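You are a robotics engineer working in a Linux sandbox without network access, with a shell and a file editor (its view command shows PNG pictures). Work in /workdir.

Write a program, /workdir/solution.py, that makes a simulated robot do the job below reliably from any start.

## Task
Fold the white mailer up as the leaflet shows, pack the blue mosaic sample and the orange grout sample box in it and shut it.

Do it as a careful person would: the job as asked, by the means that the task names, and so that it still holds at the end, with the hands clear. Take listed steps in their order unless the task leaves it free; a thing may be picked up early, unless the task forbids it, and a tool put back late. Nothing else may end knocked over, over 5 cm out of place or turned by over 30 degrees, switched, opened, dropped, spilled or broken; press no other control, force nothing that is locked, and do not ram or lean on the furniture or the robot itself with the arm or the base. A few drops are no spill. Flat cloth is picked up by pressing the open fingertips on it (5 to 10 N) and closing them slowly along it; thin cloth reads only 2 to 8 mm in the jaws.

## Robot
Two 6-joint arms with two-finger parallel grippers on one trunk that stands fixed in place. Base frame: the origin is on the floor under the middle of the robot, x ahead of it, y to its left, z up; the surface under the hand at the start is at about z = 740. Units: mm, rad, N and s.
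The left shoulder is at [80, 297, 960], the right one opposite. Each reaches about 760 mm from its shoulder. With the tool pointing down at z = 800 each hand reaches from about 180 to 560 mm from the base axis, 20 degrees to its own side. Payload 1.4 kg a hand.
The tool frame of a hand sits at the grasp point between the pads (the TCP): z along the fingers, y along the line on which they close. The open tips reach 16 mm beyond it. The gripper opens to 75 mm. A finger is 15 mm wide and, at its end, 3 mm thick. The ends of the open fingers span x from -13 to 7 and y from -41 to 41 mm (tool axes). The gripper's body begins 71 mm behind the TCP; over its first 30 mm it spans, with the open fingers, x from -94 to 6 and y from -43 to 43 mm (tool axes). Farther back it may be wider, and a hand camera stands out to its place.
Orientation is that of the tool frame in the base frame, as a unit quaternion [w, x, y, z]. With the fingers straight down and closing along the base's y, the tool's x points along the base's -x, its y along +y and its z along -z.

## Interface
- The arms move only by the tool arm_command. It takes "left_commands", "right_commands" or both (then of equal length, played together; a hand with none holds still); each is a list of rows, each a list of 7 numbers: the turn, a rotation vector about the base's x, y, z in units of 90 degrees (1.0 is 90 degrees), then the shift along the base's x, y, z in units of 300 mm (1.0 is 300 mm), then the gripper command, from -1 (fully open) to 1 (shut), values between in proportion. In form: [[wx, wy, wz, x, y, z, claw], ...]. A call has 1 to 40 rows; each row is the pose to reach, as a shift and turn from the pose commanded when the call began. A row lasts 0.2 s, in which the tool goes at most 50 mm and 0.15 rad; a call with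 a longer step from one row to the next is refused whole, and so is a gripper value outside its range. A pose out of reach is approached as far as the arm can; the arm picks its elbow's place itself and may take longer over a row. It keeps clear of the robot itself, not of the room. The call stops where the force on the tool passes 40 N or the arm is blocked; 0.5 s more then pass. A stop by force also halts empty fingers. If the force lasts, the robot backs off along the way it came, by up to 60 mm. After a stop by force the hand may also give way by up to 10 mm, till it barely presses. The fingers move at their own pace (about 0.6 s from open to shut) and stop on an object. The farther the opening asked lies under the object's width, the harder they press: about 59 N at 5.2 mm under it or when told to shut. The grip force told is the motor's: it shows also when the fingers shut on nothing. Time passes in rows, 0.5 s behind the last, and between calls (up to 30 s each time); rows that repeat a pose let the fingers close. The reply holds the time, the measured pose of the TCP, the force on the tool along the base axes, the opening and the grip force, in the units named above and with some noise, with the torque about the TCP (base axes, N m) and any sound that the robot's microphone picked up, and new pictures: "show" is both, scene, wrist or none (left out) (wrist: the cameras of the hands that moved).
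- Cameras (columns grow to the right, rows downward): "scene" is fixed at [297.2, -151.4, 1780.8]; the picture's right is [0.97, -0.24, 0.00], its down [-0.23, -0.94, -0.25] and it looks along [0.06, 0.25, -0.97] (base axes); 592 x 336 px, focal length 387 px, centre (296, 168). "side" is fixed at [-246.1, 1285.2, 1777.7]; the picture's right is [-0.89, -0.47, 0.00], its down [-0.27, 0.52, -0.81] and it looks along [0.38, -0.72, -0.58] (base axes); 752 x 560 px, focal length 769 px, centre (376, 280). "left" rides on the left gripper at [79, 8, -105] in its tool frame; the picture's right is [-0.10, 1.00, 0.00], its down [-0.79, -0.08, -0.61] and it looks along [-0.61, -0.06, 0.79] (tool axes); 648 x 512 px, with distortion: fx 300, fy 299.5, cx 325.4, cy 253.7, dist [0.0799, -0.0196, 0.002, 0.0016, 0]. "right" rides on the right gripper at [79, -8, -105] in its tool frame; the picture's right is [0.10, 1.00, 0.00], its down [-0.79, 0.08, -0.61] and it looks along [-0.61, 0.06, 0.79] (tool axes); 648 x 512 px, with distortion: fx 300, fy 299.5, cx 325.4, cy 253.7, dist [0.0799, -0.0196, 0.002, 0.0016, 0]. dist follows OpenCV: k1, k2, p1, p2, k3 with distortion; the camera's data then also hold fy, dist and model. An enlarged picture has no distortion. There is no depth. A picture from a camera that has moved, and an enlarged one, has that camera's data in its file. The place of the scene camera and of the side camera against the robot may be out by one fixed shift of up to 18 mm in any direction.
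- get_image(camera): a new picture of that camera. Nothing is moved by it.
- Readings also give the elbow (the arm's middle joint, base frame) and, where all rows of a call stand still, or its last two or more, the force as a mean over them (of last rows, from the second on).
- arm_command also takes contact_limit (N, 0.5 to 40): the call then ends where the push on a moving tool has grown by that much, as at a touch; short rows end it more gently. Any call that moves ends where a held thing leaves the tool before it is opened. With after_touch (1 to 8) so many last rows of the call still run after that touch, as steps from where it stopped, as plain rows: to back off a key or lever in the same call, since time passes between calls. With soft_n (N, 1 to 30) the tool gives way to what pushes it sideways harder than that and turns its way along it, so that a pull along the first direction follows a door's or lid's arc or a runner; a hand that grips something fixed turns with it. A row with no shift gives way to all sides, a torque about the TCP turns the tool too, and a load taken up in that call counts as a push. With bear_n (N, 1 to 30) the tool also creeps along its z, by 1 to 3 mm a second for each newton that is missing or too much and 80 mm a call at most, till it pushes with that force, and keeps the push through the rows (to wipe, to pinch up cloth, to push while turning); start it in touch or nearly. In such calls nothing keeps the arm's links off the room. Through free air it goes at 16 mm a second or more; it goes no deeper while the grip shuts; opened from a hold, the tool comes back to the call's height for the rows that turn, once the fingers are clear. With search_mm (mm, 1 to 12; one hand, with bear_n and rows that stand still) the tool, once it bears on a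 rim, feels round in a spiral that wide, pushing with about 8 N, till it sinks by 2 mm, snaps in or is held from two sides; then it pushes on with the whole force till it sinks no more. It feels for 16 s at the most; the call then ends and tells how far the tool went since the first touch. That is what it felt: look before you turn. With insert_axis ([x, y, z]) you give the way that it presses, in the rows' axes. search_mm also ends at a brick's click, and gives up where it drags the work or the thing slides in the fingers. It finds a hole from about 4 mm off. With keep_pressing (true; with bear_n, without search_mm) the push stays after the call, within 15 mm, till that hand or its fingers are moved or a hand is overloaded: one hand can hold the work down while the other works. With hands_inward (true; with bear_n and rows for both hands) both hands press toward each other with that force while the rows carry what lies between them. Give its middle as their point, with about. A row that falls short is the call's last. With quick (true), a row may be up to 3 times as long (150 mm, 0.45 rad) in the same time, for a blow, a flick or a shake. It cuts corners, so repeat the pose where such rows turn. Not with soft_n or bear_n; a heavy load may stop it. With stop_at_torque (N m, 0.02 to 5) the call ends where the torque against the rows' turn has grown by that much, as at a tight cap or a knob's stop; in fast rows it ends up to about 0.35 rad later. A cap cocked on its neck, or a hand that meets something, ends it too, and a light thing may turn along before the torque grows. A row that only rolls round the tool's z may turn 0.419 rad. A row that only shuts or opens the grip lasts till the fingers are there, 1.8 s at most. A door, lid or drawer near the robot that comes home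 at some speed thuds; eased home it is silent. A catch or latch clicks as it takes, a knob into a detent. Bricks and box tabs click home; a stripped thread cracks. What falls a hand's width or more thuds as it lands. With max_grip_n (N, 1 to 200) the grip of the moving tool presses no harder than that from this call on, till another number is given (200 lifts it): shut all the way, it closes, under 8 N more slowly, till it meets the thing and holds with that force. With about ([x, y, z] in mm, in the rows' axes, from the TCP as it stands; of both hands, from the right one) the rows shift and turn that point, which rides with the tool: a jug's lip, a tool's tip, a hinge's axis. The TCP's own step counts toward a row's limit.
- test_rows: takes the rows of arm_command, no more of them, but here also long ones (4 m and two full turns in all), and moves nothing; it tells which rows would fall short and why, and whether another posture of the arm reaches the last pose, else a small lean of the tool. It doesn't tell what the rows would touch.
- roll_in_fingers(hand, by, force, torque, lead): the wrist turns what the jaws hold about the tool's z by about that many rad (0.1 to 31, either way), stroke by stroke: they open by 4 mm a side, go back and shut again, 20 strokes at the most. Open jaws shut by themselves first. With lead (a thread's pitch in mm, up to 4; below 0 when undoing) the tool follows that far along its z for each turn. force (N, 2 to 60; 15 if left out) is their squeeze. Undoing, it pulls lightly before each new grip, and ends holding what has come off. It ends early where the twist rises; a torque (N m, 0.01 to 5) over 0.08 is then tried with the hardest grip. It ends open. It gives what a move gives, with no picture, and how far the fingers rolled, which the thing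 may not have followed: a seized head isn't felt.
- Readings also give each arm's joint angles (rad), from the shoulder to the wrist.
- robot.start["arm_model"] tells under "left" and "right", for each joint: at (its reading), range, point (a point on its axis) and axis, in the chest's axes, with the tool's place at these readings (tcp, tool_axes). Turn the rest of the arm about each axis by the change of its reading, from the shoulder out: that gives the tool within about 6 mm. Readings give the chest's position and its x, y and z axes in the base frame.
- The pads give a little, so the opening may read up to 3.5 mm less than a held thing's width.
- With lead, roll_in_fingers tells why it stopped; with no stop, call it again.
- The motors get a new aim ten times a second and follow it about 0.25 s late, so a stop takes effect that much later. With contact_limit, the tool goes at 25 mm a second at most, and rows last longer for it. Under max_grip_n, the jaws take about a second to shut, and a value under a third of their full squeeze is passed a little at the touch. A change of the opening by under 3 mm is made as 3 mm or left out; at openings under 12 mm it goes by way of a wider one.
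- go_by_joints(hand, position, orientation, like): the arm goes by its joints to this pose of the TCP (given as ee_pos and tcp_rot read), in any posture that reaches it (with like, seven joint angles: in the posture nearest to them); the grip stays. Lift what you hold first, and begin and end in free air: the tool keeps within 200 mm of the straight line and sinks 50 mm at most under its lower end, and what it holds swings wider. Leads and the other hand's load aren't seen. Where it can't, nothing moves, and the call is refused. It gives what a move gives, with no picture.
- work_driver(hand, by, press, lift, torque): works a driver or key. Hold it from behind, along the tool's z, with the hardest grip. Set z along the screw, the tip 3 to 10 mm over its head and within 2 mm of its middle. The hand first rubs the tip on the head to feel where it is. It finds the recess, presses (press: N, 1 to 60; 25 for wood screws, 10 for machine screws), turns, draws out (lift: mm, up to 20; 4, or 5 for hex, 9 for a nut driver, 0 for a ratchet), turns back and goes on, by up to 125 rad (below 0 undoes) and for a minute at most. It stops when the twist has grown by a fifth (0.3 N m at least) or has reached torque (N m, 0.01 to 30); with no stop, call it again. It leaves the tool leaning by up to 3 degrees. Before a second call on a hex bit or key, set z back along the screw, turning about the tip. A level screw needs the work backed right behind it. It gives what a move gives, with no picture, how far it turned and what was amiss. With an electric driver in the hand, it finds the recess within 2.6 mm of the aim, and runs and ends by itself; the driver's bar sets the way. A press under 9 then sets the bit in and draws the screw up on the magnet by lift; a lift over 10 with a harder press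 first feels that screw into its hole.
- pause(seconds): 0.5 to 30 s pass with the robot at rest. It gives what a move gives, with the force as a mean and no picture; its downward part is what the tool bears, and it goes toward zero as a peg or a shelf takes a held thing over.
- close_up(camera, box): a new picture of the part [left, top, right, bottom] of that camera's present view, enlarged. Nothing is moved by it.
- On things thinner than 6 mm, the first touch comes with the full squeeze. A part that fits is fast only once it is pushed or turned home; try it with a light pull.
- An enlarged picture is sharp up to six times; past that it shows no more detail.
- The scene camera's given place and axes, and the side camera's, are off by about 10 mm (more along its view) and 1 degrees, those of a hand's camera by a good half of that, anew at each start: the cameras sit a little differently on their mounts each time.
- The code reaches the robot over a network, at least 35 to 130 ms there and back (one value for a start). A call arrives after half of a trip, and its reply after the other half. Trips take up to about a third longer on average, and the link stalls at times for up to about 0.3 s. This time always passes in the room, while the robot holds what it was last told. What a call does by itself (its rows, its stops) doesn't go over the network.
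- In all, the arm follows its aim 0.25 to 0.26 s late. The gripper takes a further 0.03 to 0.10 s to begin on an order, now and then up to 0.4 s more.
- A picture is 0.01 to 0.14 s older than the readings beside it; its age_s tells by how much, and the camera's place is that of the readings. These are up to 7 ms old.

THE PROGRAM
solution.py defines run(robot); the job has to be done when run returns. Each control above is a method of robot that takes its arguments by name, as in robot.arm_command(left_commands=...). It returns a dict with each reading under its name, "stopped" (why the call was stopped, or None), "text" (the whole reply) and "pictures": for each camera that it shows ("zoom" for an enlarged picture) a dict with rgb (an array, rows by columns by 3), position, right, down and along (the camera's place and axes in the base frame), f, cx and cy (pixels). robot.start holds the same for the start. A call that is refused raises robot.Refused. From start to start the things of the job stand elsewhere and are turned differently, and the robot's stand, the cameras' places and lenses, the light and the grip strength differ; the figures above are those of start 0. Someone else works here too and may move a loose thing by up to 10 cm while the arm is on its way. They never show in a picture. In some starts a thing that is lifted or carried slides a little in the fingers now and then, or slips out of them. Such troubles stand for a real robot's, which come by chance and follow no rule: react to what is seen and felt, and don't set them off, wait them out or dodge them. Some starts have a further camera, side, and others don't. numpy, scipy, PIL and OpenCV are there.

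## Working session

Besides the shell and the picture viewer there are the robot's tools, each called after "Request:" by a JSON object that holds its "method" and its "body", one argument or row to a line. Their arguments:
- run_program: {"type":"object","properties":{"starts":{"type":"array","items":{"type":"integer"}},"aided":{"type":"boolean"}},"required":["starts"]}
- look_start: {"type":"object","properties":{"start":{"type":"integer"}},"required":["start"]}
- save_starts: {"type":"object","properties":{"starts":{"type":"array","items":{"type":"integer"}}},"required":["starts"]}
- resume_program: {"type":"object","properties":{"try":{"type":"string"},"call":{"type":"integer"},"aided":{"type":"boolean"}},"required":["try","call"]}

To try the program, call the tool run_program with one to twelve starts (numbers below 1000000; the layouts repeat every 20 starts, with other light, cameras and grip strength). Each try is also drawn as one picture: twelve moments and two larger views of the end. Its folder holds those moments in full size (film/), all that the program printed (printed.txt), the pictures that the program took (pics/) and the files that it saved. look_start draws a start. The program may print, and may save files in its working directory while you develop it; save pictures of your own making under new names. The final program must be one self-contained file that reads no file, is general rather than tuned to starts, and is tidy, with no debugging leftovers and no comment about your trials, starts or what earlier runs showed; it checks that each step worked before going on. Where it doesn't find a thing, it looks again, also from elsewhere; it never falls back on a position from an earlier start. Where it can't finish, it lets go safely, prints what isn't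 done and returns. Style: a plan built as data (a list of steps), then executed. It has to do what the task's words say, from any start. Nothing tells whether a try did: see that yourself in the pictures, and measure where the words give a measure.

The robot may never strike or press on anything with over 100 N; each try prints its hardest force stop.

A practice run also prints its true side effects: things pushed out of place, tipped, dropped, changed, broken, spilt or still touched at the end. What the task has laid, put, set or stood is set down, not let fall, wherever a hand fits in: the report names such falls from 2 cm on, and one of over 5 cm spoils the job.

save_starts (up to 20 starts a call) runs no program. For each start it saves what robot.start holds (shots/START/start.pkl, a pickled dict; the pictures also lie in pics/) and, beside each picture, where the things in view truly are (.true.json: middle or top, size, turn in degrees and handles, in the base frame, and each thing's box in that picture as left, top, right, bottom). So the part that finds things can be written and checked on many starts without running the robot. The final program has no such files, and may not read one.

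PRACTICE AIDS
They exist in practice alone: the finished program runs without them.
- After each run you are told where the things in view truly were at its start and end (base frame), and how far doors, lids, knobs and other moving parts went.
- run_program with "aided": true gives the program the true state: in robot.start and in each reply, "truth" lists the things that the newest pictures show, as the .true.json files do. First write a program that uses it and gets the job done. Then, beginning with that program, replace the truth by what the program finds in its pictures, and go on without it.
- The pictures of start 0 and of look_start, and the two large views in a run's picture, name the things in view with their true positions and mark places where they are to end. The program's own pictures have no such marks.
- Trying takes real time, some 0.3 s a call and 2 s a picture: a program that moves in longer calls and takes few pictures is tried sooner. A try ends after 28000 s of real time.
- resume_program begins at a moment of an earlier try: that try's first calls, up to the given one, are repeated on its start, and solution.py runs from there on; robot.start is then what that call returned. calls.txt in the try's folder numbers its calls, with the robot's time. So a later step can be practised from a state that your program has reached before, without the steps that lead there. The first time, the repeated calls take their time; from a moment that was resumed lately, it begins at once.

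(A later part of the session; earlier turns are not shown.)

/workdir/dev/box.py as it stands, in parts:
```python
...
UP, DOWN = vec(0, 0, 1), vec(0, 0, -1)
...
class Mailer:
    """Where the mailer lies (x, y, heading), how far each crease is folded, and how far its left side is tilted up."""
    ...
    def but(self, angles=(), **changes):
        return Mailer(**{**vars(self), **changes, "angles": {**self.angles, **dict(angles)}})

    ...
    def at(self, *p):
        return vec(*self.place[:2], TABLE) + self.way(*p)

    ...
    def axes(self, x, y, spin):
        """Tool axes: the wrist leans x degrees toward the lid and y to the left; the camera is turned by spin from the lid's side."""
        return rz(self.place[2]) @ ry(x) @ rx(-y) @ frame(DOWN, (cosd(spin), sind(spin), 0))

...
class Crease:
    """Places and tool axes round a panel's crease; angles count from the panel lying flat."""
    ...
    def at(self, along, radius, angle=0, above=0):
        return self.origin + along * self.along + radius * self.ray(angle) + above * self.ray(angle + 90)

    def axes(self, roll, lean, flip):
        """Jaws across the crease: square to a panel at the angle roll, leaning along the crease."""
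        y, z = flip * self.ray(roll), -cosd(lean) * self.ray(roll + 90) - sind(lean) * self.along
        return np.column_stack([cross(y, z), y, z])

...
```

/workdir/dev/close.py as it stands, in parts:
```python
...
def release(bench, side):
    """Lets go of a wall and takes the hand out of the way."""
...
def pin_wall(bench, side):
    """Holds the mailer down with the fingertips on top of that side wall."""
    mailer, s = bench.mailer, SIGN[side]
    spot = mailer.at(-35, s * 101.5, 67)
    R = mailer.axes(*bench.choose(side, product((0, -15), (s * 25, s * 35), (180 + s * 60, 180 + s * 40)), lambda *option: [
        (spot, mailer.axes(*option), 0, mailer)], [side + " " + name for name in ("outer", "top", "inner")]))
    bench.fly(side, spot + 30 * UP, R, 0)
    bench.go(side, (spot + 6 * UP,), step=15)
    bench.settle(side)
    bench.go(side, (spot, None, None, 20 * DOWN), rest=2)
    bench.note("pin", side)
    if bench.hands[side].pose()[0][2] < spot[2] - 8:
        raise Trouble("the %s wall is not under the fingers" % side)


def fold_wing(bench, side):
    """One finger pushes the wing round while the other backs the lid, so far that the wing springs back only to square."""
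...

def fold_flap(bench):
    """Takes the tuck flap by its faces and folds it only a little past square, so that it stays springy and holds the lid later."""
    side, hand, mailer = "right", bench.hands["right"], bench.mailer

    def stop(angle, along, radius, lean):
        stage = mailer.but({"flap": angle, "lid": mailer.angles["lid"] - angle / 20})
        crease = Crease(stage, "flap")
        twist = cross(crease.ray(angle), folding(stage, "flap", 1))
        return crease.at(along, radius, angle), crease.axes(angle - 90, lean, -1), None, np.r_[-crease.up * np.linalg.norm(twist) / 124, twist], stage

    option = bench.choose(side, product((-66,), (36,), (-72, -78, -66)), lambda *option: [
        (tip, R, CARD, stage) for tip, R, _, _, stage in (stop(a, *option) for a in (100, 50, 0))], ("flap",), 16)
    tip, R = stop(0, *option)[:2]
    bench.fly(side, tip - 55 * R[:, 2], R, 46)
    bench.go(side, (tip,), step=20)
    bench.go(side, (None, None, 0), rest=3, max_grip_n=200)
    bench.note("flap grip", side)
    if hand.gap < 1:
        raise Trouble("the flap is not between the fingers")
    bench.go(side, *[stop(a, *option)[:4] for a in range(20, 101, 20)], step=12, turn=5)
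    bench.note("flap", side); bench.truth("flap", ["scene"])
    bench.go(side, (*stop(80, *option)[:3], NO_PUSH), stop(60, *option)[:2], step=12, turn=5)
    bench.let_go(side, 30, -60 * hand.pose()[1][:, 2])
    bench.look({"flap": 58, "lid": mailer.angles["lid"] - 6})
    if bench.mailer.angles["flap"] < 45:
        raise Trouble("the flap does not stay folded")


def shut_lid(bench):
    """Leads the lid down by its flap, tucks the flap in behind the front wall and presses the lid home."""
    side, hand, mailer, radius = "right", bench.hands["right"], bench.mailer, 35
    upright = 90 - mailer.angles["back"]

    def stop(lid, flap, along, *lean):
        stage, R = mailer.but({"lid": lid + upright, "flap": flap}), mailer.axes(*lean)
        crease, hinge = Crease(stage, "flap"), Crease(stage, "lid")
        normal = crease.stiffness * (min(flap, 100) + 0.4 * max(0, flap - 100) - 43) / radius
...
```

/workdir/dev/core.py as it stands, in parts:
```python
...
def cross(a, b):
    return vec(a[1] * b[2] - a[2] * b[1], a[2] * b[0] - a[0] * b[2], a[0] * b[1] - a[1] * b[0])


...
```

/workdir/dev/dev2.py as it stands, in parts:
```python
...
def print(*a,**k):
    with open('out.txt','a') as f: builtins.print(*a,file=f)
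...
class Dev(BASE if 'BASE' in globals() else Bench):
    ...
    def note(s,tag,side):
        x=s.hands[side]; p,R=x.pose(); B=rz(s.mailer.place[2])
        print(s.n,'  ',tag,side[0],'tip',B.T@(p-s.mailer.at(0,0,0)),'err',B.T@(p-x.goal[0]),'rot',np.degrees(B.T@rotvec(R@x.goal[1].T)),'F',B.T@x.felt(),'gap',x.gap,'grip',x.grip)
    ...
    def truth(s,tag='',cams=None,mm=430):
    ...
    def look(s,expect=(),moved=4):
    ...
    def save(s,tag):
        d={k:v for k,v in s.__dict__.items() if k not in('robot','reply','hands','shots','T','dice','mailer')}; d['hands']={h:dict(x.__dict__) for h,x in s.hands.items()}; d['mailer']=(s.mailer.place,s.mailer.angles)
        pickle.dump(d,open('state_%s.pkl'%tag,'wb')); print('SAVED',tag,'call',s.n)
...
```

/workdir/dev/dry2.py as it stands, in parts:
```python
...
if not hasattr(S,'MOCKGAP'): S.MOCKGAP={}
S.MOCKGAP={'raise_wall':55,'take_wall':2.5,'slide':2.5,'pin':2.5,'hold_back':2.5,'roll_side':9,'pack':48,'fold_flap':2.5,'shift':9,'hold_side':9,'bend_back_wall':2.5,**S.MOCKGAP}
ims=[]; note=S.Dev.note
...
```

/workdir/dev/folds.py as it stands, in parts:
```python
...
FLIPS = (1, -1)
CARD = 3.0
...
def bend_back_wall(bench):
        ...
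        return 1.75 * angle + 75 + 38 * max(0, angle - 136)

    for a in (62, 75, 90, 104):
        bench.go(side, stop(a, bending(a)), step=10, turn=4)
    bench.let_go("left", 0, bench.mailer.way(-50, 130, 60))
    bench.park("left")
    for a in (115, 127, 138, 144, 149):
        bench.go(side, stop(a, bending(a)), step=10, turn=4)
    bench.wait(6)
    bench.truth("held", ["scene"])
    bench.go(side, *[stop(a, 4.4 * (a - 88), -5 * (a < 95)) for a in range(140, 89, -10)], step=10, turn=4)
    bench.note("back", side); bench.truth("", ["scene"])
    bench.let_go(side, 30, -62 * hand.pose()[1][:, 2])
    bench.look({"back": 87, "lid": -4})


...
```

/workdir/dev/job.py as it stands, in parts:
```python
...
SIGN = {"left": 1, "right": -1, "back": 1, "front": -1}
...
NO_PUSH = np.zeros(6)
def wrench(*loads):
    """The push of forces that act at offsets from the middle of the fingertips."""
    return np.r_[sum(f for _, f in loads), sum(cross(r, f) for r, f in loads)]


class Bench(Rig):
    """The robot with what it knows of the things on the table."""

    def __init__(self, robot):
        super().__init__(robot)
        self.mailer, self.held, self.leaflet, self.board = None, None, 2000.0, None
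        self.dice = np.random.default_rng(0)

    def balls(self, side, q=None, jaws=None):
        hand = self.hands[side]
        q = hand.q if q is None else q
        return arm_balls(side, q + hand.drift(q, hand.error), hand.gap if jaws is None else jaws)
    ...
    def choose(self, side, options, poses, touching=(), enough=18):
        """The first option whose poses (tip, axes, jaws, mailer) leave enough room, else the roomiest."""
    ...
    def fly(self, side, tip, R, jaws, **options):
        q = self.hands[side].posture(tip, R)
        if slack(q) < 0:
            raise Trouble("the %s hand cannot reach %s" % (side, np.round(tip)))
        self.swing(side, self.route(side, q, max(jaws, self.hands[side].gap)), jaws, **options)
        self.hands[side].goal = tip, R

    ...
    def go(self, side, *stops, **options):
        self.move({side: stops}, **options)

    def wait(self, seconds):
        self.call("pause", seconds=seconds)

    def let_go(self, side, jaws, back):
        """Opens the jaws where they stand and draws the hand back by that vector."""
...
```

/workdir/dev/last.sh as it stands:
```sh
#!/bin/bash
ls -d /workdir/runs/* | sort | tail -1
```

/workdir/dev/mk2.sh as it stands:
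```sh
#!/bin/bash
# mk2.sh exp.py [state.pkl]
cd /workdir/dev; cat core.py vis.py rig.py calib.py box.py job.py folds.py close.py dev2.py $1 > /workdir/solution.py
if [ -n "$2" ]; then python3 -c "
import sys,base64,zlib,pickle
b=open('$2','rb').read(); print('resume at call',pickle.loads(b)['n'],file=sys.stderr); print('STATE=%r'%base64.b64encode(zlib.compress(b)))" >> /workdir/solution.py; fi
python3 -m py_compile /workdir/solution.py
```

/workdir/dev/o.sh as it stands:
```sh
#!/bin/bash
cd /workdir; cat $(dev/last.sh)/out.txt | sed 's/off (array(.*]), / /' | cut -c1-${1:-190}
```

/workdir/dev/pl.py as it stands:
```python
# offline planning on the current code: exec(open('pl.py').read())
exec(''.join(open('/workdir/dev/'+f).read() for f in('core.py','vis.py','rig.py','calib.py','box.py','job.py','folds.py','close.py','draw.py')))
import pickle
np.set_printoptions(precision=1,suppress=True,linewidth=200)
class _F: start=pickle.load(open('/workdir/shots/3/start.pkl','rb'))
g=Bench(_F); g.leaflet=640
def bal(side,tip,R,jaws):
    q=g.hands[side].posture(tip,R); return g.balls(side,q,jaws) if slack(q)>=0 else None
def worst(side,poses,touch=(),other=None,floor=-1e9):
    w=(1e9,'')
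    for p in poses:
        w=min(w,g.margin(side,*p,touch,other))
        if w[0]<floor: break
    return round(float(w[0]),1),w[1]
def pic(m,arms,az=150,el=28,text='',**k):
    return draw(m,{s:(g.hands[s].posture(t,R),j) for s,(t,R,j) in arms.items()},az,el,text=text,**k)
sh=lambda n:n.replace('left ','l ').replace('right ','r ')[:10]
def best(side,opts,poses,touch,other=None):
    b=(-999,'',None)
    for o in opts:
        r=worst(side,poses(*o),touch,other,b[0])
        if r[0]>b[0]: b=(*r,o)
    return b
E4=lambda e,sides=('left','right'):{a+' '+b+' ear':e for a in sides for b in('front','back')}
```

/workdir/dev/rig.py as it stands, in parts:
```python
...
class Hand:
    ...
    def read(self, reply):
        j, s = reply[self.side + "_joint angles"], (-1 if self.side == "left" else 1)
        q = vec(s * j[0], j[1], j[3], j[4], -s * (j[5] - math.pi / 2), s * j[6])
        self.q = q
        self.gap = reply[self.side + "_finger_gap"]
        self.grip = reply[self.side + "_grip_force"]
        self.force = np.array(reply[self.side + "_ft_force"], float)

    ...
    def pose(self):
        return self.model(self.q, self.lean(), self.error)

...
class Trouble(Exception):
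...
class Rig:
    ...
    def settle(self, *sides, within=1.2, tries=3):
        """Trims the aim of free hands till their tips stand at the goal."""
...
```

Request:
{"method": "resume_program", "body": {
  "try": "066_start3",
  "call": 444,
  "aided": true
}}

```text
start 3: the program ran to its end; ended at 616 s after 83 calls; force stops 0; side effects: sample mailer right roll is still touched; picture: runs/068_start3/film.png
truly, at the start (base frame, mm): white mailer middle [397.0, 145.0, 741.0], turned -91.0 degrees; blue mosaic sample middle [439.0, -185.0, 760.0], turned -83.0 degrees; white mailer inside top [401.0, 145.0, 743.0], turned -91.0 degrees; orange grout sample box middle [528.0, -176.0, 761.0], turned -88.0 degrees; white mailer front wall middle [302.0, 147.0, 741.0], turned to 0.0 degrees (shut 90.0, open 0.0); white mailer left front ear middle [305.0, 275.0, 741.0], turned to -0.0 degrees (shut 90.0, open 0.0); white mailer left outer wall middle [400.0, 280.0, 741.0], turned to 0.0 degrees (shut 90.0, open 0.0); white mailer left wall top middle [400.0, 314.0, 741.0], turned to 0.0 degrees (shut 90.0, open 0.0); white mailer back wall middle [493.0, 143.0, 741.0], turned to -0.0 degrees (shut 90.0, open 0.0); white mailer left back ear middle [494.0, 271.0, 741.0], turned to 0.0 degrees (shut 90.0, open 0.0); white mailer right front ear middle [300.0, 18.0, 741.0], turned to -0.0 degrees (shut 90.0, open 0.0); white mailer left inner wall middle [401.0, 349.0, 741.0], turned to 0.0 degrees (shut 90.0, open 0.0); white mailer right outer wall middle [394.0, 10.0, 741.0], turned to 0.0 degrees (shut 90.0, open 0.0); blue work shorts middle [514.0, -368.0, 772.0], its own corners (two of the hem, then the upper outer ends) [[554.0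, -320.0, 741.0], [444.0, -340.0, 741.0], [427.0, -317.0, 766.0], [557.0, -277.0, 745.0]], the middle of its top edge [429.0, -360.0, 785.0], 20% lying open; white mailer right wall top middle [393.0, -25.0, 741.0], turned to 0.0 degrees (shut 90.0, open 0.0); white mailer right back ear middle [489.0, 14.0, 741.0], turned to 0.0 degrees (shut 90.0, open 0.0)
truly, at the end (base frame, mm): white mailer middle [346.0, 96.0, 741.0], turned -66.0 degrees; blue mosaic sample middle [335.0, 129.0, 751.0], turned -156.0 degrees; white mailer inside top [350.0, 98.0, 743.0], turned -66.0 degrees; orange grout sample box middle [361.0, 63.0, 752.0], turned -156.0 degrees; white mailer right wall top middle [386.0, 5.0, 805.0], turned to 80.7 degrees (shut 90.0, open 0.0); white mailer right front ear middle [353.0, -10.0, 772.0], turned to 89.9 degrees (shut 90.0, open 0.0); white mailer right outer wall middle [387.0, 2.0, 773.0], turned to 90.4 degrees (shut 90.0, open 0.0); white mailer right inner wall middle [384.0, 8.0, 774.0], turned to 98.6 degrees (shut 90.0, open 0.0); white mailer left lid wing middle [354.0, 226.0, 868.0], turned to 1.5 degrees (shut 90.0, open 0.0); white mailer right back ear middle [418.0, 19.0, 771.0], turned to 90.0 degrees (shut 90.0, open 0.0); white mailer right lid wing middle [447.0, 14.0, 868.0], turned to 1.1 degrees (shut 90.0, open 0.0); white mailer front wall middle [287.0, 71.0, 773.0], turned to 89.4 degrees (shut 90.0, open 0.0); white mailer tuck flap middle [397.0, 119.0, 957.0], turned to -0.0 degrees (shut 90.0, open 0.0); white mailer lid middle [401.0, 120.0, 867.0], turned to 1.5 degrees (shut 90.0, open 0.0); white mailer left wall top middle [306.0, 188.0, 805.0], turned to 87.9 degrees (shut 90.0, open 0.0); white mailer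 back wall middle [404.0, 122.0, 773.0], turned to 91.0 degrees (shut 90.0, open 0.0)
truly, parts that move: white mailer front wall turns from 90 (shut) to 0 (open) degrees: 0 at the start, 0 to 89.4 on the way, 89.4 at the end; white mailer left front ear turns from 90 (shut) to 0 (open) degrees: -0 at the start, -0 to 89.8 on the way, 89.6 at the end; white mailer left outer wall turns from 90 (shut) to 0 (open) degrees: 0 at the start, 0 to 90.3 on the way, 89.6 at the end; white mailer left wall top turns from 90 (shut) to 0 (open) degrees: 0 at the start, 0 to 89.5 on the way, 87.9 at the end; white mailer back wall turns from 90 (shut) to 0 (open) degrees: -0 at the start, -0 to 91.2 on the way, 91 at the end; white mailer left back ear turns from 90 (shut) to 0 (open) degrees: 0 at the start, 0 to 0 on the way, 0 at the end; white mailer right front ear turns from 90 (shut) to 0 (open) degrees: -0 at the start, -0 to 90 on the way, 89.9 at the end; white mailer left inner wall turns from 90 (shut) to 0 (open) degrees: 0 at the start, 0 to 91.5 on the way, 91.4 at the end
```

```bash
cd /workdir; dev/o.sh 170
```

```text
resume off 0.003
447 t=0 look box [366.6  98.7  14.2]  741.0, 0) LT=88.0
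   choose right 49 ('reach', (np.float64(98.22434177264535),))
459    sample grip r tip [   9.8 -297.3   20.4] err [ 1.3 -0.9  2.4] rot [-0.2 -0.6 -0.1] F [ 0.2 -0.4  3.2] gap 49.8 grip 27.2
461    over the box r tip [-3.4 34.8 83.2] err [ 0.6 -0.2 -0.3] rot [-0.2  0.3  0.1] F [ 0.2 -0.1  0.7] gap 49.8 grip 27.1
462 t=0 over box [366.6  98.7  14.2]  741.0, 0) B=89.4 F=89.3 LFE=89.6 LI=91.4 LO=89.6 LT=88.0 RI=98.6 RO=89.6 RT=80.7
467    set down r tip [-5.5 34.3 12.6] err [-1.5 -0.7  3.6] rot [-0.2  0.2  0. ] F [ 1.4  0.6 -4.4] gap 49.8 grip 27.7
471 t=0 look box [366.6  98.7  14.2]  741.0, 0) B=89.4 F=89.3 LFE=89.6 LI=91.4 LO=89.6 LT=88.0 RBE=89.6 RI=98.6 RO=89.6 RT=80.7
     blue mosaic sample [ 3.8 34.   2.5] -179 0
   choose right 41 ('reach', (np.float64(93.22434177264535),))
477    sample grip r tip [  95.1 -307.5   17.7] err [-1.4  0.1 -0.8] rot [ 0.2  0.4 -0. ] F [ 0.  -0.   0.4] gap 45.4 grip 10.4
481    over the box r tip [ -6.2 -36.4  82.5] err [-2.2 -1.4 -1. ] rot [-0.7  0.5  0.2] F [-0.  -0.3  2.3] gap 45.4 grip 10.2
482 t=0 over box [366.6  98.7  14.2]  741.0, 0) B=89.4 F=89.3 LFE=89.6 LI=91.4 LT=88.0 RBE=89.6 RI=98.6 RO=89.6 RT=80.7
487    set down r tip [ -6.8 -36.   10. ] err [-2.8 -1.   1. ] rot [-0.3  0.6  0.3] F [ 1.2  0.8 -3.9] gap 45.4 grip 10.0
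491 t=0 look box [366.6  98.7  14.2]  741.0, 0) B=89.4 F=89.4 LFE=89.6 LI=91.4 LT=88.0 RBE=89.6 RI=98.6 RO=89.6 RT=80.7
     blue mosaic sample [ 3.8 34.   2.5] -179 0
     orange grout sample box [  0.9 -36.1   3. ] -180 0
SAVED k call 493
   choose right 38 ('right wing', (0, -25, 120))
497    pin r tip [ -34.7 -103.9   65.7] err [ 0.3 -2.4 -1.3] rot [-1.4 -0.5  0.1] F [  0.1  -0.2 -19.8] gap 0.0 grip 25.8
   choose left 21 ('flap', (55, 0))
500    track [0.1 0.8 0.4] l tip [ 65.7 130.2 135.2] err [-2.1 -1.6 -1.3] rot [-0.1  0.4 -0.1] F [-1.4  2.   1. ] gap 7.8 grip 0.0
501 t=0  box [366.6  98.7  14.2]  741.0, 0) F=89.4 LI=91.4 LO=89.6 LT=88.0 LW=4.7 L=2.6 RBE=89.8 RFE=89.8 RI=98.6 RO=90.3 RT=80.7
502    track [-0.   0.3  0.2] l tip [ 62.6 128.6 136.9] err [1.4 1.  0.4] rot [ 0.  -0.4 -0. ] F [-0.6 -2.4 -0.3] gap 21.0 grip 0.1
503 t=0  box [366.6  98.7  14.2]  741.0, 0) F=89.4 LI=91.4 LO=89.6 LT=88.0 LW=8.1 L=4.8 RBE=89.9 RFE=89.9 RI=98.6 RO=90.3 RT=80.7
504    track [-0.8 -0.3 -0.2] l tip [ 60.2 120.3 139. ] err [4.9 1.1 2.3] rot [ 0.1 -0.9  0.4] F [-1.6 -3.2  0. ] gap 32.6 grip 0.1
505 t=0  box [365.5  99.7  15.2]  741.0, 0) F=89.4 LI=91.4 LO=89.6 LT=88.0 LW=11.7 L=9.1 RBE=89.9 RFE=89.9 RI=98.6 RO=90.3 RT=80.7
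506    track [-1.3 -0.5 -1. ] l tip [ 54.4 107.2 141.3] err [ 3.4 -0.4  4.6] rot [-0.6 -0.8  0.1] F [-1.5 -4.1 -0.8] gap 40.5 grip 0.1
507 t=0  box [358.5  99.6  18.2]  741.0, 0) F=89.4 LO=89.6 LT=88.0 LW=6.4 L=11.1 RBE=89.9 RFE=89.9 RI=98.6 RO=90.3 RT=80.7
508    track [-1.7  0.2 -1. ] l tip [ 52.1  91.7 140.3] err [ 3.3 -2.3  3.6] rot [-0.6 -0.8  0. ] F [-1.8 -2.8 -1.5] gap 45.4 grip 0.0
509 t=0  box [355.5 100.5  20.2]  741.0, 0) F=89.4 LI=91.4 LT=88.0 LW=7.1 L=11.9 RBE=90.0 RFE=90.0 RI=98.6 RO=90.4 RT=80.7
510    track [-1.4 -0.6 -1.2] l tip [ 51.2  85.2 139.3] err [3.3 1.6 2.6] rot [-0.3 -0.9 -0.1] F [-0.4 -6.3 -3. ] gap 42.2 grip 0.1
511 t=0  box [354.5 100.5  20.2]  741.0, 0) F=89.4 LI=91.4 LT=88.0 LW=8.2 L=12.0 RBE=90.0 RFE=90.0 RI=98.6 RO=90.4 RT=80.7
512    track [-1.4 -0.8 -1.2] l tip [ 51.2  74.3 138.1] err [2.8 0.6 1.4] rot [ 0.2 -1.  -0.2] F [-0.7 -5.7 -2.4] gap 37.0 grip 0.1
513 t=0  box [354.5 100.5  21.2]  742.0, 0) F=89.4 LI=91.4 LT=88.0 LW=9.7 L=11.3 RBE=90.0 RFE=90.0 RI=98.6 RO=90.4 RT=80.7
514    track [-1.7  0.6 -0.7] l tip [ 49.9  62.3 135.9] err [-1.6 -2.8 -0.8] rot [ 0.1 -0.2 -0.5] F [-1.3 -2.4 -1.3] gap 30.9 grip 0.1
515 t=0  box [354.5 100.5  21.2]  741.0, 0) B=91.2 F=89.4 LT=88.0 LW=11.1 L=11.1 RBE=90.0 RFE=90.0 RI=98.6 RO=90.4 RT=80.7
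516    track [-1.6  0.6 -0.5] l tip [ 53.8  59.9 135.4] err [-0.7  0.4 -1.3] rot [ 0.3 -0.1 -0.5] F [ 0.4 -4.2 -1.8] gap 24.8 grip 0.0
517 t=0  box [354.5 100.5  21.2]  741.0, 0) B=91.2 F=89.4 LT=88.0 LW=7.6 L=8.5 RBE=90.0 RFE=90.0 RI=98.6 RO=90.4 RT=80.7
518    track [-1.3  0.5 -0.4] l tip [ 56.1  56.4 135.8] err [-1.4  0.5 -0.8] rot [ 0.2  0.2 -0.3] F [-0.  -3.4 -0.9] gap 18.7 grip 0.0
519 t=0  box [354.5 100.5  21.2]  741.0, 0) B=91.2 F=89.4 LT=88.0 LW=5.5 L=6.6 RBE=90.0 RFE=90.0 RI=98.6 RO=90.4 RT=80.7
520    wing l tip [ 56.8  56.3 136.2] err [-0.8  0.4 -0.4] rot [ 0.1  0.1 -0.3] F [-0.  -3.4 -0.9] gap 18.7 grip 0.0
521 t=0 wing box [354.5 100.5  21.2]  741.0, 0) B=91.2 F=89.4 LT=88.0 LW=5.3 L=6.5 RBE=90.0 RFE=90.0 RI=98.6 RO=90.4 RT=80.7
525 t=0 look box [347.5 100.3  25.2]  741.0, 0) B=91.0 F=89.4 LT=87.9 RBE=90.0 RFE=89.9 RI=98.6 RO=90.4 RT=80.7
     blue mosaic sample [ 3.4 34.6  2.5] -180 0
     orange grout sample box [  0.3 -36.2   3. ] -180 0
Traceback (most recent call last):
  File "solution.py", line 1449, in run
    try: exp(g)
         ~~~^^^
  File "solution.py", line 1455, in exp
    pin_wall(g,'right'); g.verbose=True; fold_wing(g,'left'); release(g,'right'); g.save('l')
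                                         ~~~~~~~~~^^^^^^^^^^
  File "solution.py", line 1283, in fold_wing
    raise Trouble("the %s does not stay in" % name)
<run_path>.Trouble: the left wing does not stay in
```

```bash
cd /workdir/dev
python3 - <<'E'
s=open('close.py').read()
a=s.index('def fold_flap'); b=s.index('def shut_lid')
new='''def flap_stop(mailer, angle, lid, along, lean, flip, torque=0.0):
    """The stop of a hand that holds the flap at that angle and bears down along the lid."""
    stage = mailer.but({"flap": angle, "lid": lid})
    crease = Crease(stage, "flap")
    tip, twist = crease.at(along, 36, angle), torque * cross(crease.out, crease.up)
    push = wrench((crease.at(along, 0) - tip, -6 * crease.out - crease.up * torque / 124)) + np.r_[0, 0, 0, twist]
    return tip, crease.axes(angle - 90, lean, flip), None, push, stage


def take_flap(bench, side):
    """Steadies the lid by its tuck flap; a hand that held it before then lets go."""
    hand, mailer, s = bench.hands[side], bench.mailer, SIGN[side]
    now, lid = mailer.angles["flap"], mailer.angles["lid"]
    option = bench.choose(side, product((s * 66,), (s * 72, s * 78, s * 62, s * 50), (s, -s)), lambda *option: [
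        (tip, R, CARD, stage) for tip, R, _, _, stage in (flap_stop(mailer, a, lid, *option) for a in {now, 60, 100 if now < 45 else now})],
        ("flap",), 16)
    tip, R = flap_stop(mailer, now, lid, *option)[:2]
    bench.fly(side, tip - 55 * R[:, 2], R, 46)
    bench.go(side, (tip,), step=20)
    bench.settle(side)
    bench.go(side, (None, None, 0), rest=3, max_grip_n=200)
    bench.note("flap grip", side)
    if hand.gap < 1:
        raise Trouble("the flap is not between the fingers")
    if bench.flap_hold:
        other = bench.flap_hold[0]
        bench.go(other, (None, None, None, NO_PUSH), rest=0)
        bench.let_go(other, 30, -60 * bench.hands[other].pose()[1][:, 2])
    bench.flap_hold = side, option
    bench.go(side, flap_stop(mailer, now, lid, *option)[:4])


def fold_flap(bench):
    """Folds the tuck flap only a little past square, so that it stays springy and holds the lid later."""
    (side, option), mailer = bench.flap_hold, bench.mailer
    spring = Crease(mailer, "flap").stiffness
    bench.go(side, *[flap_stop(mailer, a, -a / 20, *option, spring * (17 + 0.4 * a))[:4] for a in range(20, 101, 20)], step=12, turn=5)
    bench.wait(4)
    bench.note("flap", side); bench.truth("flap", ["scene"])
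    bench.go(side, *[flap_stop(mailer, a, -3, *option, spring * (a - 60))[:4] for a in (80, 60)], step=12, turn=5)
    bench.look({"flap": 60, "lid": -3})
    if bench.mailer.angles["flap"] < 45:
        raise Trouble("the flap does not stay folded")


def leave_flap(bench):
    side = bench.flap_hold[0]
    bench.go(side, (None, None, None, NO_PUSH), rest=0)
    bench.let_go(side, 30, -60 * bench.hands[side].pose()[1][:, 2])
    bench.flap_hold = None
    bench.look()


'''
s=s[:a]+new+s[b:]
s=s.replace('''spot = mailer.at(-35, s * 101.5, 67)
    R = mailer.axes(*bench.choose(side, product((0, -15), (s * 25, s * 35), (180 + s * 60, 180 + s * 40)), lambda *option: [
        (spot, mailer.axes(*option), 0, mailer)], [side + " " + name for name in ("outer", "top", "inner")]))''',
'''spot = mailer.at(0, s * 101, 67)
    R = mailer.axes(*bench.choose(side, product((0, -15), (s * 30, s * 38), (180, 180 + s * 30, 180 + s * 60)), lambda *option: [
        (spot, mailer.axes(*option), 0, mailer.but({"lid": a})) for a in (0, 30, 60)], [side + " " + name for name in ("outer", "top", "inner")]))''')
s=s.replace("20 * DOWN), rest=2)","24 * DOWN), rest=2)")
open('close.py','w').write(s)
s=open('job.py').read()
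s=s.replace("class Bench(Rig):\n    \"\"\"The robot with what it knows of the things on the table.\"\"\"\n","class Bench(Rig):\n    \"\"\"The robot with what it knows of the things on the table.\"\"\"\n    flap_hold = None\n")
open('job.py','w').write(s)
s=open('dry2.py').read()
s=s.replace("'fold_flap':2.5","'take_flap':2.5")
open('dry2.py','w').write(s)
E
cat > x1.py <<'E'
def exp(g):
    take_flap(g,'right'); fold_flap(g); g.save('l')
    g.verbose=True; fold_wing(g,'left'); g.save('m')
    take_flap(g,'left'); fold_wing(g,'right'); leave_flap(g); g.save('n')
    pin_wall(g,'left'); shut_lid(g); release(g,'left'); g.look(); g.wait(10); g.look(); g.save('o')
E
./mk2.sh x1.py ../runs/068_start3/state_k.pkl; python3 dry2.py -v 3 | grep -E "choose|!!|Trouble|Error"
```

```text
  File "/workdir/solution.py", line 1390, in choose
    o=Bench.choose(s,side,*a,**k); print('   choose',side,'%.0f'%s.chosen[0],s.chosen[1:]); return o
  File "/workdir/solution.py", line 725, in choose
    raise Trouble("the %s hand has no room to work (%s)" % (side, best[1]))
solution.Trouble: the right hand has no room to work (right wing)resume at call 493
```

```bash
cd /workdir/dev; cat > /tmp/t.py <<'E'
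exec(open('/workdir/dev/pl.py').read())
base={'front':89,'back':89,**E4(90),**{s+' '+n:90 for s in('left','right') for n in('outer','top','inner')}}
m=Mailer((366,98,14),base)
for side,s in(('right',-1),('left',1)):
  for lean in (50,62,72,78,85):
    for flip in (1,-1):
      print(side,lean,flip,[worst(side,[(t,R,CARD,st) for t,R,_,_,st in [flap_stop(m.but({'left wing':93*(s>0)}),a,0,s*66,s*lean,flip)]],('flap',)) for a in ((0,60,100) if s<0 else (60,))])
E
python3 /tmp/t.py; cat draw.py
```

```text
right 50 1 [(23.0, 'reach'), (22.2, 'right wing'), (-114.7, 'reach')]
right 50 -1 [(20.9, 'reach'), (60.3, 'flap'), (-131.4, 'reach')]
right 62 1 [(13.4, 'right wing'), (6.2, 'right wing'), (-101.9, 'reach')]
right 62 -1 [(47.9, 'reach'), (57.0, 'flap'), (-124.2, 'reach')]
right 72 1 [(3.7, 'right wing'), (-9.9, 'right wing'), (-9.0, 'right wing')]
right 72 -1 [(32.0, 'reach'), (50.1, 'reach'), (-115.1, 'reach')]
right 78 1 [(-107.0, 'reach'), (-13.3, 'right wing'), (-10.8, 'right wing')]
right 78 -1 [(22.4, 'reach'), (36.7, 'reach'), (-108.3, 'reach')]
right 85 1 [(-152.3, 'reach'), (-16.1, 'right wing'), (-12.6, 'right wing')]
right 85 -1 [(13.1, 'reach'), (22.1, 'reach'), (1.6, 'reach')]
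left 50 1 [(18.1, 'reach')]
left 50 -1 [(24.0, 'reach')]
left 62 1 [(16.4, 'reach')]
left 62 -1 [(32.7, 'reach')]
left 72 1 [(18.6, 'reach')]
left 72 -1 [(29.9, 'lid')]
left 78 1 [(21.3, 'reach')]
left 78 -1 [(21.3, 'left wing')]
left 85 1 [(15.6, 'reach')]
left 85 -1 [(10.0, 'left wing')]
# offline drawing of mailer + arms (painter's algorithm)
def draw(m,arms,az=200,el=30,size=420,span=520,centre=(0,0,60),text=''):
    place=m.place; O,B=vec(place[0],place[1],TABLE),rz(place[2]); im=np.full((size,size,3),(120,160,190),np.uint8)
    v=vec(cosd(az)*cosd(el),sind(az)*cosd(el),sind(el)); r=unit(cross(UP,v)) if el<89 else vec(-sind(az),cosd(az),0); u=cross(v,r); k=size/span; c=vec(*centre)
    px=lambda P:np.column_stack([(P-c)@r*k+size/2,size/2-(P-c)@u*k]); items=[]
    for n,(R,t) in m.but(place=(0,0,0)).frames().items():
        t=t-(0,0,TABLE)
        o=np.array(PANELS[n][3],float); N,d=BORDERS[n]; lo,hi=o.min(0),o.max(0)
        G=np.stack(np.meshgrid(np.arange(lo[0],hi[0]+.1,1.2/k),np.arange(lo[1],hi[1]+.1,1.2/k)),-1).reshape(-1,2); e=(G@N.T-d).max(1); G,e=G[e<=0],e[e<=0]
        P=np.column_stack([G,np.full(len(G),1.5)])@R.T+t; sh=170+80*abs(R[:,2]@unit([.3,.5,.8]))
        items.append((P,np.where(e[:,None]>-1.5/k,60,sh)*np.ones(3)))
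    for side,(q,gap) in arms.items():
        for *p,rad in arm_balls(side,q,gap):
            p=B.T@(vec(*p)-O); g=np.arange(-rad,rad+.01,.9/k); a,b=[x.ravel() for x in np.meshgrid(g,g)]; m=a*a+b*b<=rad*rad; a,b=a[m],b[m]; h=np.sqrt(rad*rad-a*a-b*b)
            items.append((p+a[:,None]*r+b[:,None]*u+h[:,None]*v,(0.45+0.55*h/rad)[:,None]*(vec(200,90,60) if side=='left' else vec(60,90,200))))
    P=np.vstack([i[0] for i in items]); C=np.vstack([i[1] for i in items]); o=np.argsort(P@v); uv=px(P[o]).astype(int); C=C[o]
    zb=np.full((size,size),-1e9); z=(P@v)[o]
    for du,dv in((0,0),(1,0),(0,1),(1,1)):
        w=uv+[du,dv]; m=((w>=0)&(w<size)).all(1); m[m]&=z[m]>zb[w[m,1],w[m,0]]; im[w[m,1],w[m,0]]=C[m]; zb[w[m,1],w[m,0]]=z[m]
    cv2.putText(im,text,(4,14),0,.45,(0,0,0),1); return im
def sheet(ims,cols=4,out='/tmp/m.png'):
    ims=ims+[ims[0]*0]*(-len(ims)%cols); cv2.imwrite(out,np.vstack([np.hstack(ims[i:i+cols]) for i in range(0,len(ims),cols)]))
```

```bash
cd /workdir/dev; cat > /tmp/t.py <<'E'
exec(open('/workdir/dev/pl.py').read())
base={'front':89,'back':89,**E4(90),**{s+' '+n:90 for s in('left','right') for n in('outer','top','inner')}}
for place in ((366,98,14),(366,98,5),(366,98,22),(366,130,14),(385,98,14),(366,60,14),(350,110,18)):
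  m=Mailer(place,base)
  for side,s in(('right',-1),('left',1)):
    print(place,side,[best(side,product((50,62,72,78,84),FLIPS),lambda lean,flip:[(t,R,CARD,st) for t,R,_,_,st in [flap_stop(m,a,-a/10,s*66,s*lean,flip) for a in (0,50,peak)]],('flap',)) for peak in (85,100)])
E
python3 /tmp/t.py
```

```text
(366, 98, 14) right [(40.7, 'reach', (62, -1)), (14.2, 'reach', (84, -1))]
(366, 98, 14) left [(17.9, 'reach', (50, -1)), (-101.3, 'reach', (84, -1))]
(366, 98, 5) right [(38.0, 'reach', (50, -1)), (7.7, 'reach', (84, -1))]
(366, 98, 5) left [(27.2, 'reach', (72, 1)), (-9.2, 'left wing', (72, -1))]
(366, 98, 22) right [(17.2, 'reach', (78, -1)), (17.2, 'reach', (78, -1))]
(366, 98, 22) left [(5.5, 'reach', (50, -1)), (-121.7, 'reach', (78, -1))]
(366, 130, 14) right [(40.6, 'reach', (62, -1)), (19.5, 'reach', (84, -1))]
(366, 130, 14) left [(19.3, 'left wing', (50, -1)), (-13.3, 'left wing', (84, -1))]
(385, 98, 14) right [(31.3, 'reach', (72, -1)), (19.1, 'reach', (78, -1))]
(385, 98, 14) left [(19.3, 'left wing', (50, -1)), (-14.0, 'left wing', (78, -1))]
(366, 60, 14) right [(39.4, 'reach', (62, -1)), (10.3, 'reach', (50, 1))]
(366, 60, 14) left [(13.4, 'reach', (50, -1)), (-112.5, 'reach', (72, -1))]
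(350, 110, 18) right [(38.5, 'reach', (62, -1)), (16.1, 'reach', (78, -1))]
(350, 110, 18) left [(5.7, 'reach', (50, -1)), (-107.4, 'reach', (84, -1))]
```

```bash
cd /workdir/dev; python3 - <<'E'
s=open('close.py').read()
s=s.replace('''(s * 72, s * 78, s * 62, s * 50), (s, -s)), lambda *option: [
        (tip, R, CARD, stage) for tip, R, _, _, stage in (flap_stop(mailer, a, lid, *option) for a in {now, 60, 100 if now < 45 else now})],
        ("flap",), 16)''','''(s * 62, s * 72, s * 78, s * 84, s * 50), (-1, 1)), lambda *option: [
        (tip, R, CARD, stage) for tip, R, _, _, stage in (flap_stop(mailer, *key, *option) for key in [(now, lid), *later])],
        ("flap",), 22)''')
s=s.replace('''    now, lid = mailer.angles["flap"], mailer.angles["lid"]
''','''    now, lid = mailer.angles["flap"], mailer.angles["lid"]
    later = [(55, -5), (92, -9)] * (now < 45)
''')
s=s.replace("flap_stop(mailer, a, -a / 20, *option, spring * (17 + 0.4 * a))[:4] for a in range(20, 101, 20)]","flap_stop(mailer, a, -a / 10, *option, spring * (17 + 0.4 * a))[:4] for a in range(12, 93, 20)]")
s=s.replace("bench.wait(4)","bench.wait(6)").replace("spring * (a - 60))[:4] for a in (80, 60)]","spring * (a - 55))[:4] for a in (75, 55)]").replace('{"flap": 60, "lid": -3}','{"flap": 55, "lid": -3}')
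open('close.py','w').write(s)
E
./mk2.sh x1.py ../runs/068_start3/state_k.pkl; python3 dry2.py -v 3 | grep -E "choose|!!|Trouble|Error"
```

```text
   choose right 26 ('reach', (-66, -62, -1))
   choose left 20 ('flap', (55, 0))
   choose left 41 ('reach', (66, 62, -1))
   choose right 16 ('reach', (55, 0))
   choose left 23 ('left wing', (0, 30, 210))
   choose right 15 ('lid', (15, -45, -30, 210))resume at call 493
```

Request:
{"method": "resume_program", "body": {
  "try": "068_start3",
  "call": 493,
  "aided": true
}}

```text
start 3: the program ran to its end; ended at 734 s after 145 calls; force stops 0; side effects: none; picture: runs/069_start3/film.png
truly, at the start (base frame, mm): white mailer middle [397.0, 145.0, 741.0], turned -91.0 degrees; blue mosaic sample middle [439.0, -185.0, 760.0], turned -83.0 degrees; white mailer inside top [401.0, 145.0, 743.0], turned -91.0 degrees; orange grout sample box middle [528.0, -176.0, 761.0], turned -88.0 degrees; white mailer front wall middle [302.0, 147.0, 741.0], turned to 0.0 degrees (shut 90.0, open 0.0); white mailer left front ear middle [305.0, 275.0, 741.0], turned to -0.0 degrees (shut 90.0, open 0.0); white mailer left outer wall middle [400.0, 280.0, 741.0], turned to 0.0 degrees (shut 90.0, open 0.0); white mailer left wall top middle [400.0, 314.0, 741.0], turned to 0.0 degrees (shut 90.0, open 0.0); white mailer back wall middle [493.0, 143.0, 741.0], turned to -0.0 degrees (shut 90.0, open 0.0); white mailer left back ear middle [494.0, 271.0, 741.0], turned to 0.0 degrees (shut 90.0, open 0.0); white mailer right front ear middle [300.0, 18.0, 741.0], turned to -0.0 degrees (shut 90.0, open 0.0); white mailer left inner wall middle [401.0, 349.0, 741.0], turned to 0.0 degrees (shut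 90.0, open 0.0); white mailer right outer wall middle [394.0, 10.0, 741.0], turned to 0.0 degrees (shut 90.0, open 0.0); blue work shorts middle [514.0, -368.0, 772.0], its own corners (two of the hem, then the upper outer ends) [[554.0, -320.0, 741.0], [444.0, -340.0, 741.0], [427.0, -317.0, 766.0], [557.0, -277.0, 745.0]], the middle of its top edge [429.0, -360.0, 785.0], 20% lying open; white mailer right wall top middle [393.0, -25.0, 741.0], turned to 0.0 degrees (shut 90.0, open 0.0); white mailer right back ear middle [489.0, 14.0, 741.0], turned to 0.0 degrees (shut 90.0, open 0.0)
truly, at the end (base frame, mm): white mailer middle [364.0, 94.0, 741.0], turned -77.0 degrees; blue mosaic sample middle [361.0, 128.0, 751.0], turned -166.0 degrees; white mailer inside top [368.0, 95.0, 743.0], turned -77.0 degrees; orange grout sample box middle [374.0, 59.0, 752.0], turned -167.0 degrees; white mailer left lid wing middle [379.0, 190.0, 866.0], turned to 95.5 degrees (shut 90.0, open 0.0); white mailer front wall middle [301.0, 80.0, 773.0], turned to 89.7 degrees (shut 90.0, open 0.0); white mailer left wall top middle [342.0, 192.0, 805.0], turned to 87.9 degrees (shut 90.0, open 0.0); white mailer lid middle [422.0, 107.0, 867.0], turned to 5.1 degrees (shut 90.0, open 0.0); white mailer tuck flap middle [396.0, 102.0, 947.0], turned to 46.0 degrees (shut 90.0, open 0.0); white mailer left outer wall middle [341.0, 195.0, 773.0], turned to 89.6 degrees (shut 90.0, open 0.0); white mailer right lid wing middle [419.0, 14.0, 866.0], turned to 94.6 degrees (shut 90.0, open 0.0); white mailer left inner wall middle [343.0, 188.0, 774.0], turned to 91.4 degrees (shut 90.0, open 0.0); white mailer right wall top middle [386.0, -4.0, 805.0], turned to 80.7 degrees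 (shut 90.0, open 0.0); white mailer left front ear middle [307.0, 184.0, 772.0], turned to 89.6 degrees (shut 90.0, open 0.0); white mailer right inner wall middle [385.0, 0.0, 775.0], turned to 98.6 degrees (shut 90.0, open 0.0); white mailer right outer wall middle [387.0, -7.0, 773.0], turned to 89.6 degrees (shut 90.0, open 0.0)
truly, parts that move: white mailer front wall turns from 90 (shut) to 0 (open) degrees: 0 at the start, 0 to 89.8 on the way, 89.7 at the end; white mailer left front ear turns from 90 (shut) to 0 (open) degrees: -0 at the start, -0 to 89.6 on the way, 89.6 at the end; white mailer left outer wall turns from 90 (shut) to 0 (open) degrees: 0 at the start, 0 to 89.6 on the way, 89.6 at the end; white mailer left wall top turns from 90 (shut) to 0 (open) degrees: 0 at the start, 0 to 88 on the way, 87.9 at the end; white mailer back wall turns from 90 (shut) to 0 (open) degrees: -0 at the start, -0 to 91.2 on the way, 89.4 at the end; white mailer left back ear turns from 90 (shut) to 0 (open) degrees: 0 at the start, 0 to 89.6 on the way, 89.6 at the end; white mailer right front ear turns from 90 (shut) to 0 (open) degrees: -0 at the start, -0 to 89.6 on the way, 89.6 at the end; white mailer left inner wall turns from 90 (shut) to 0 (open) degrees: 0 at the start, 0 to 91.4 on the way, 91.4 at the end
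```

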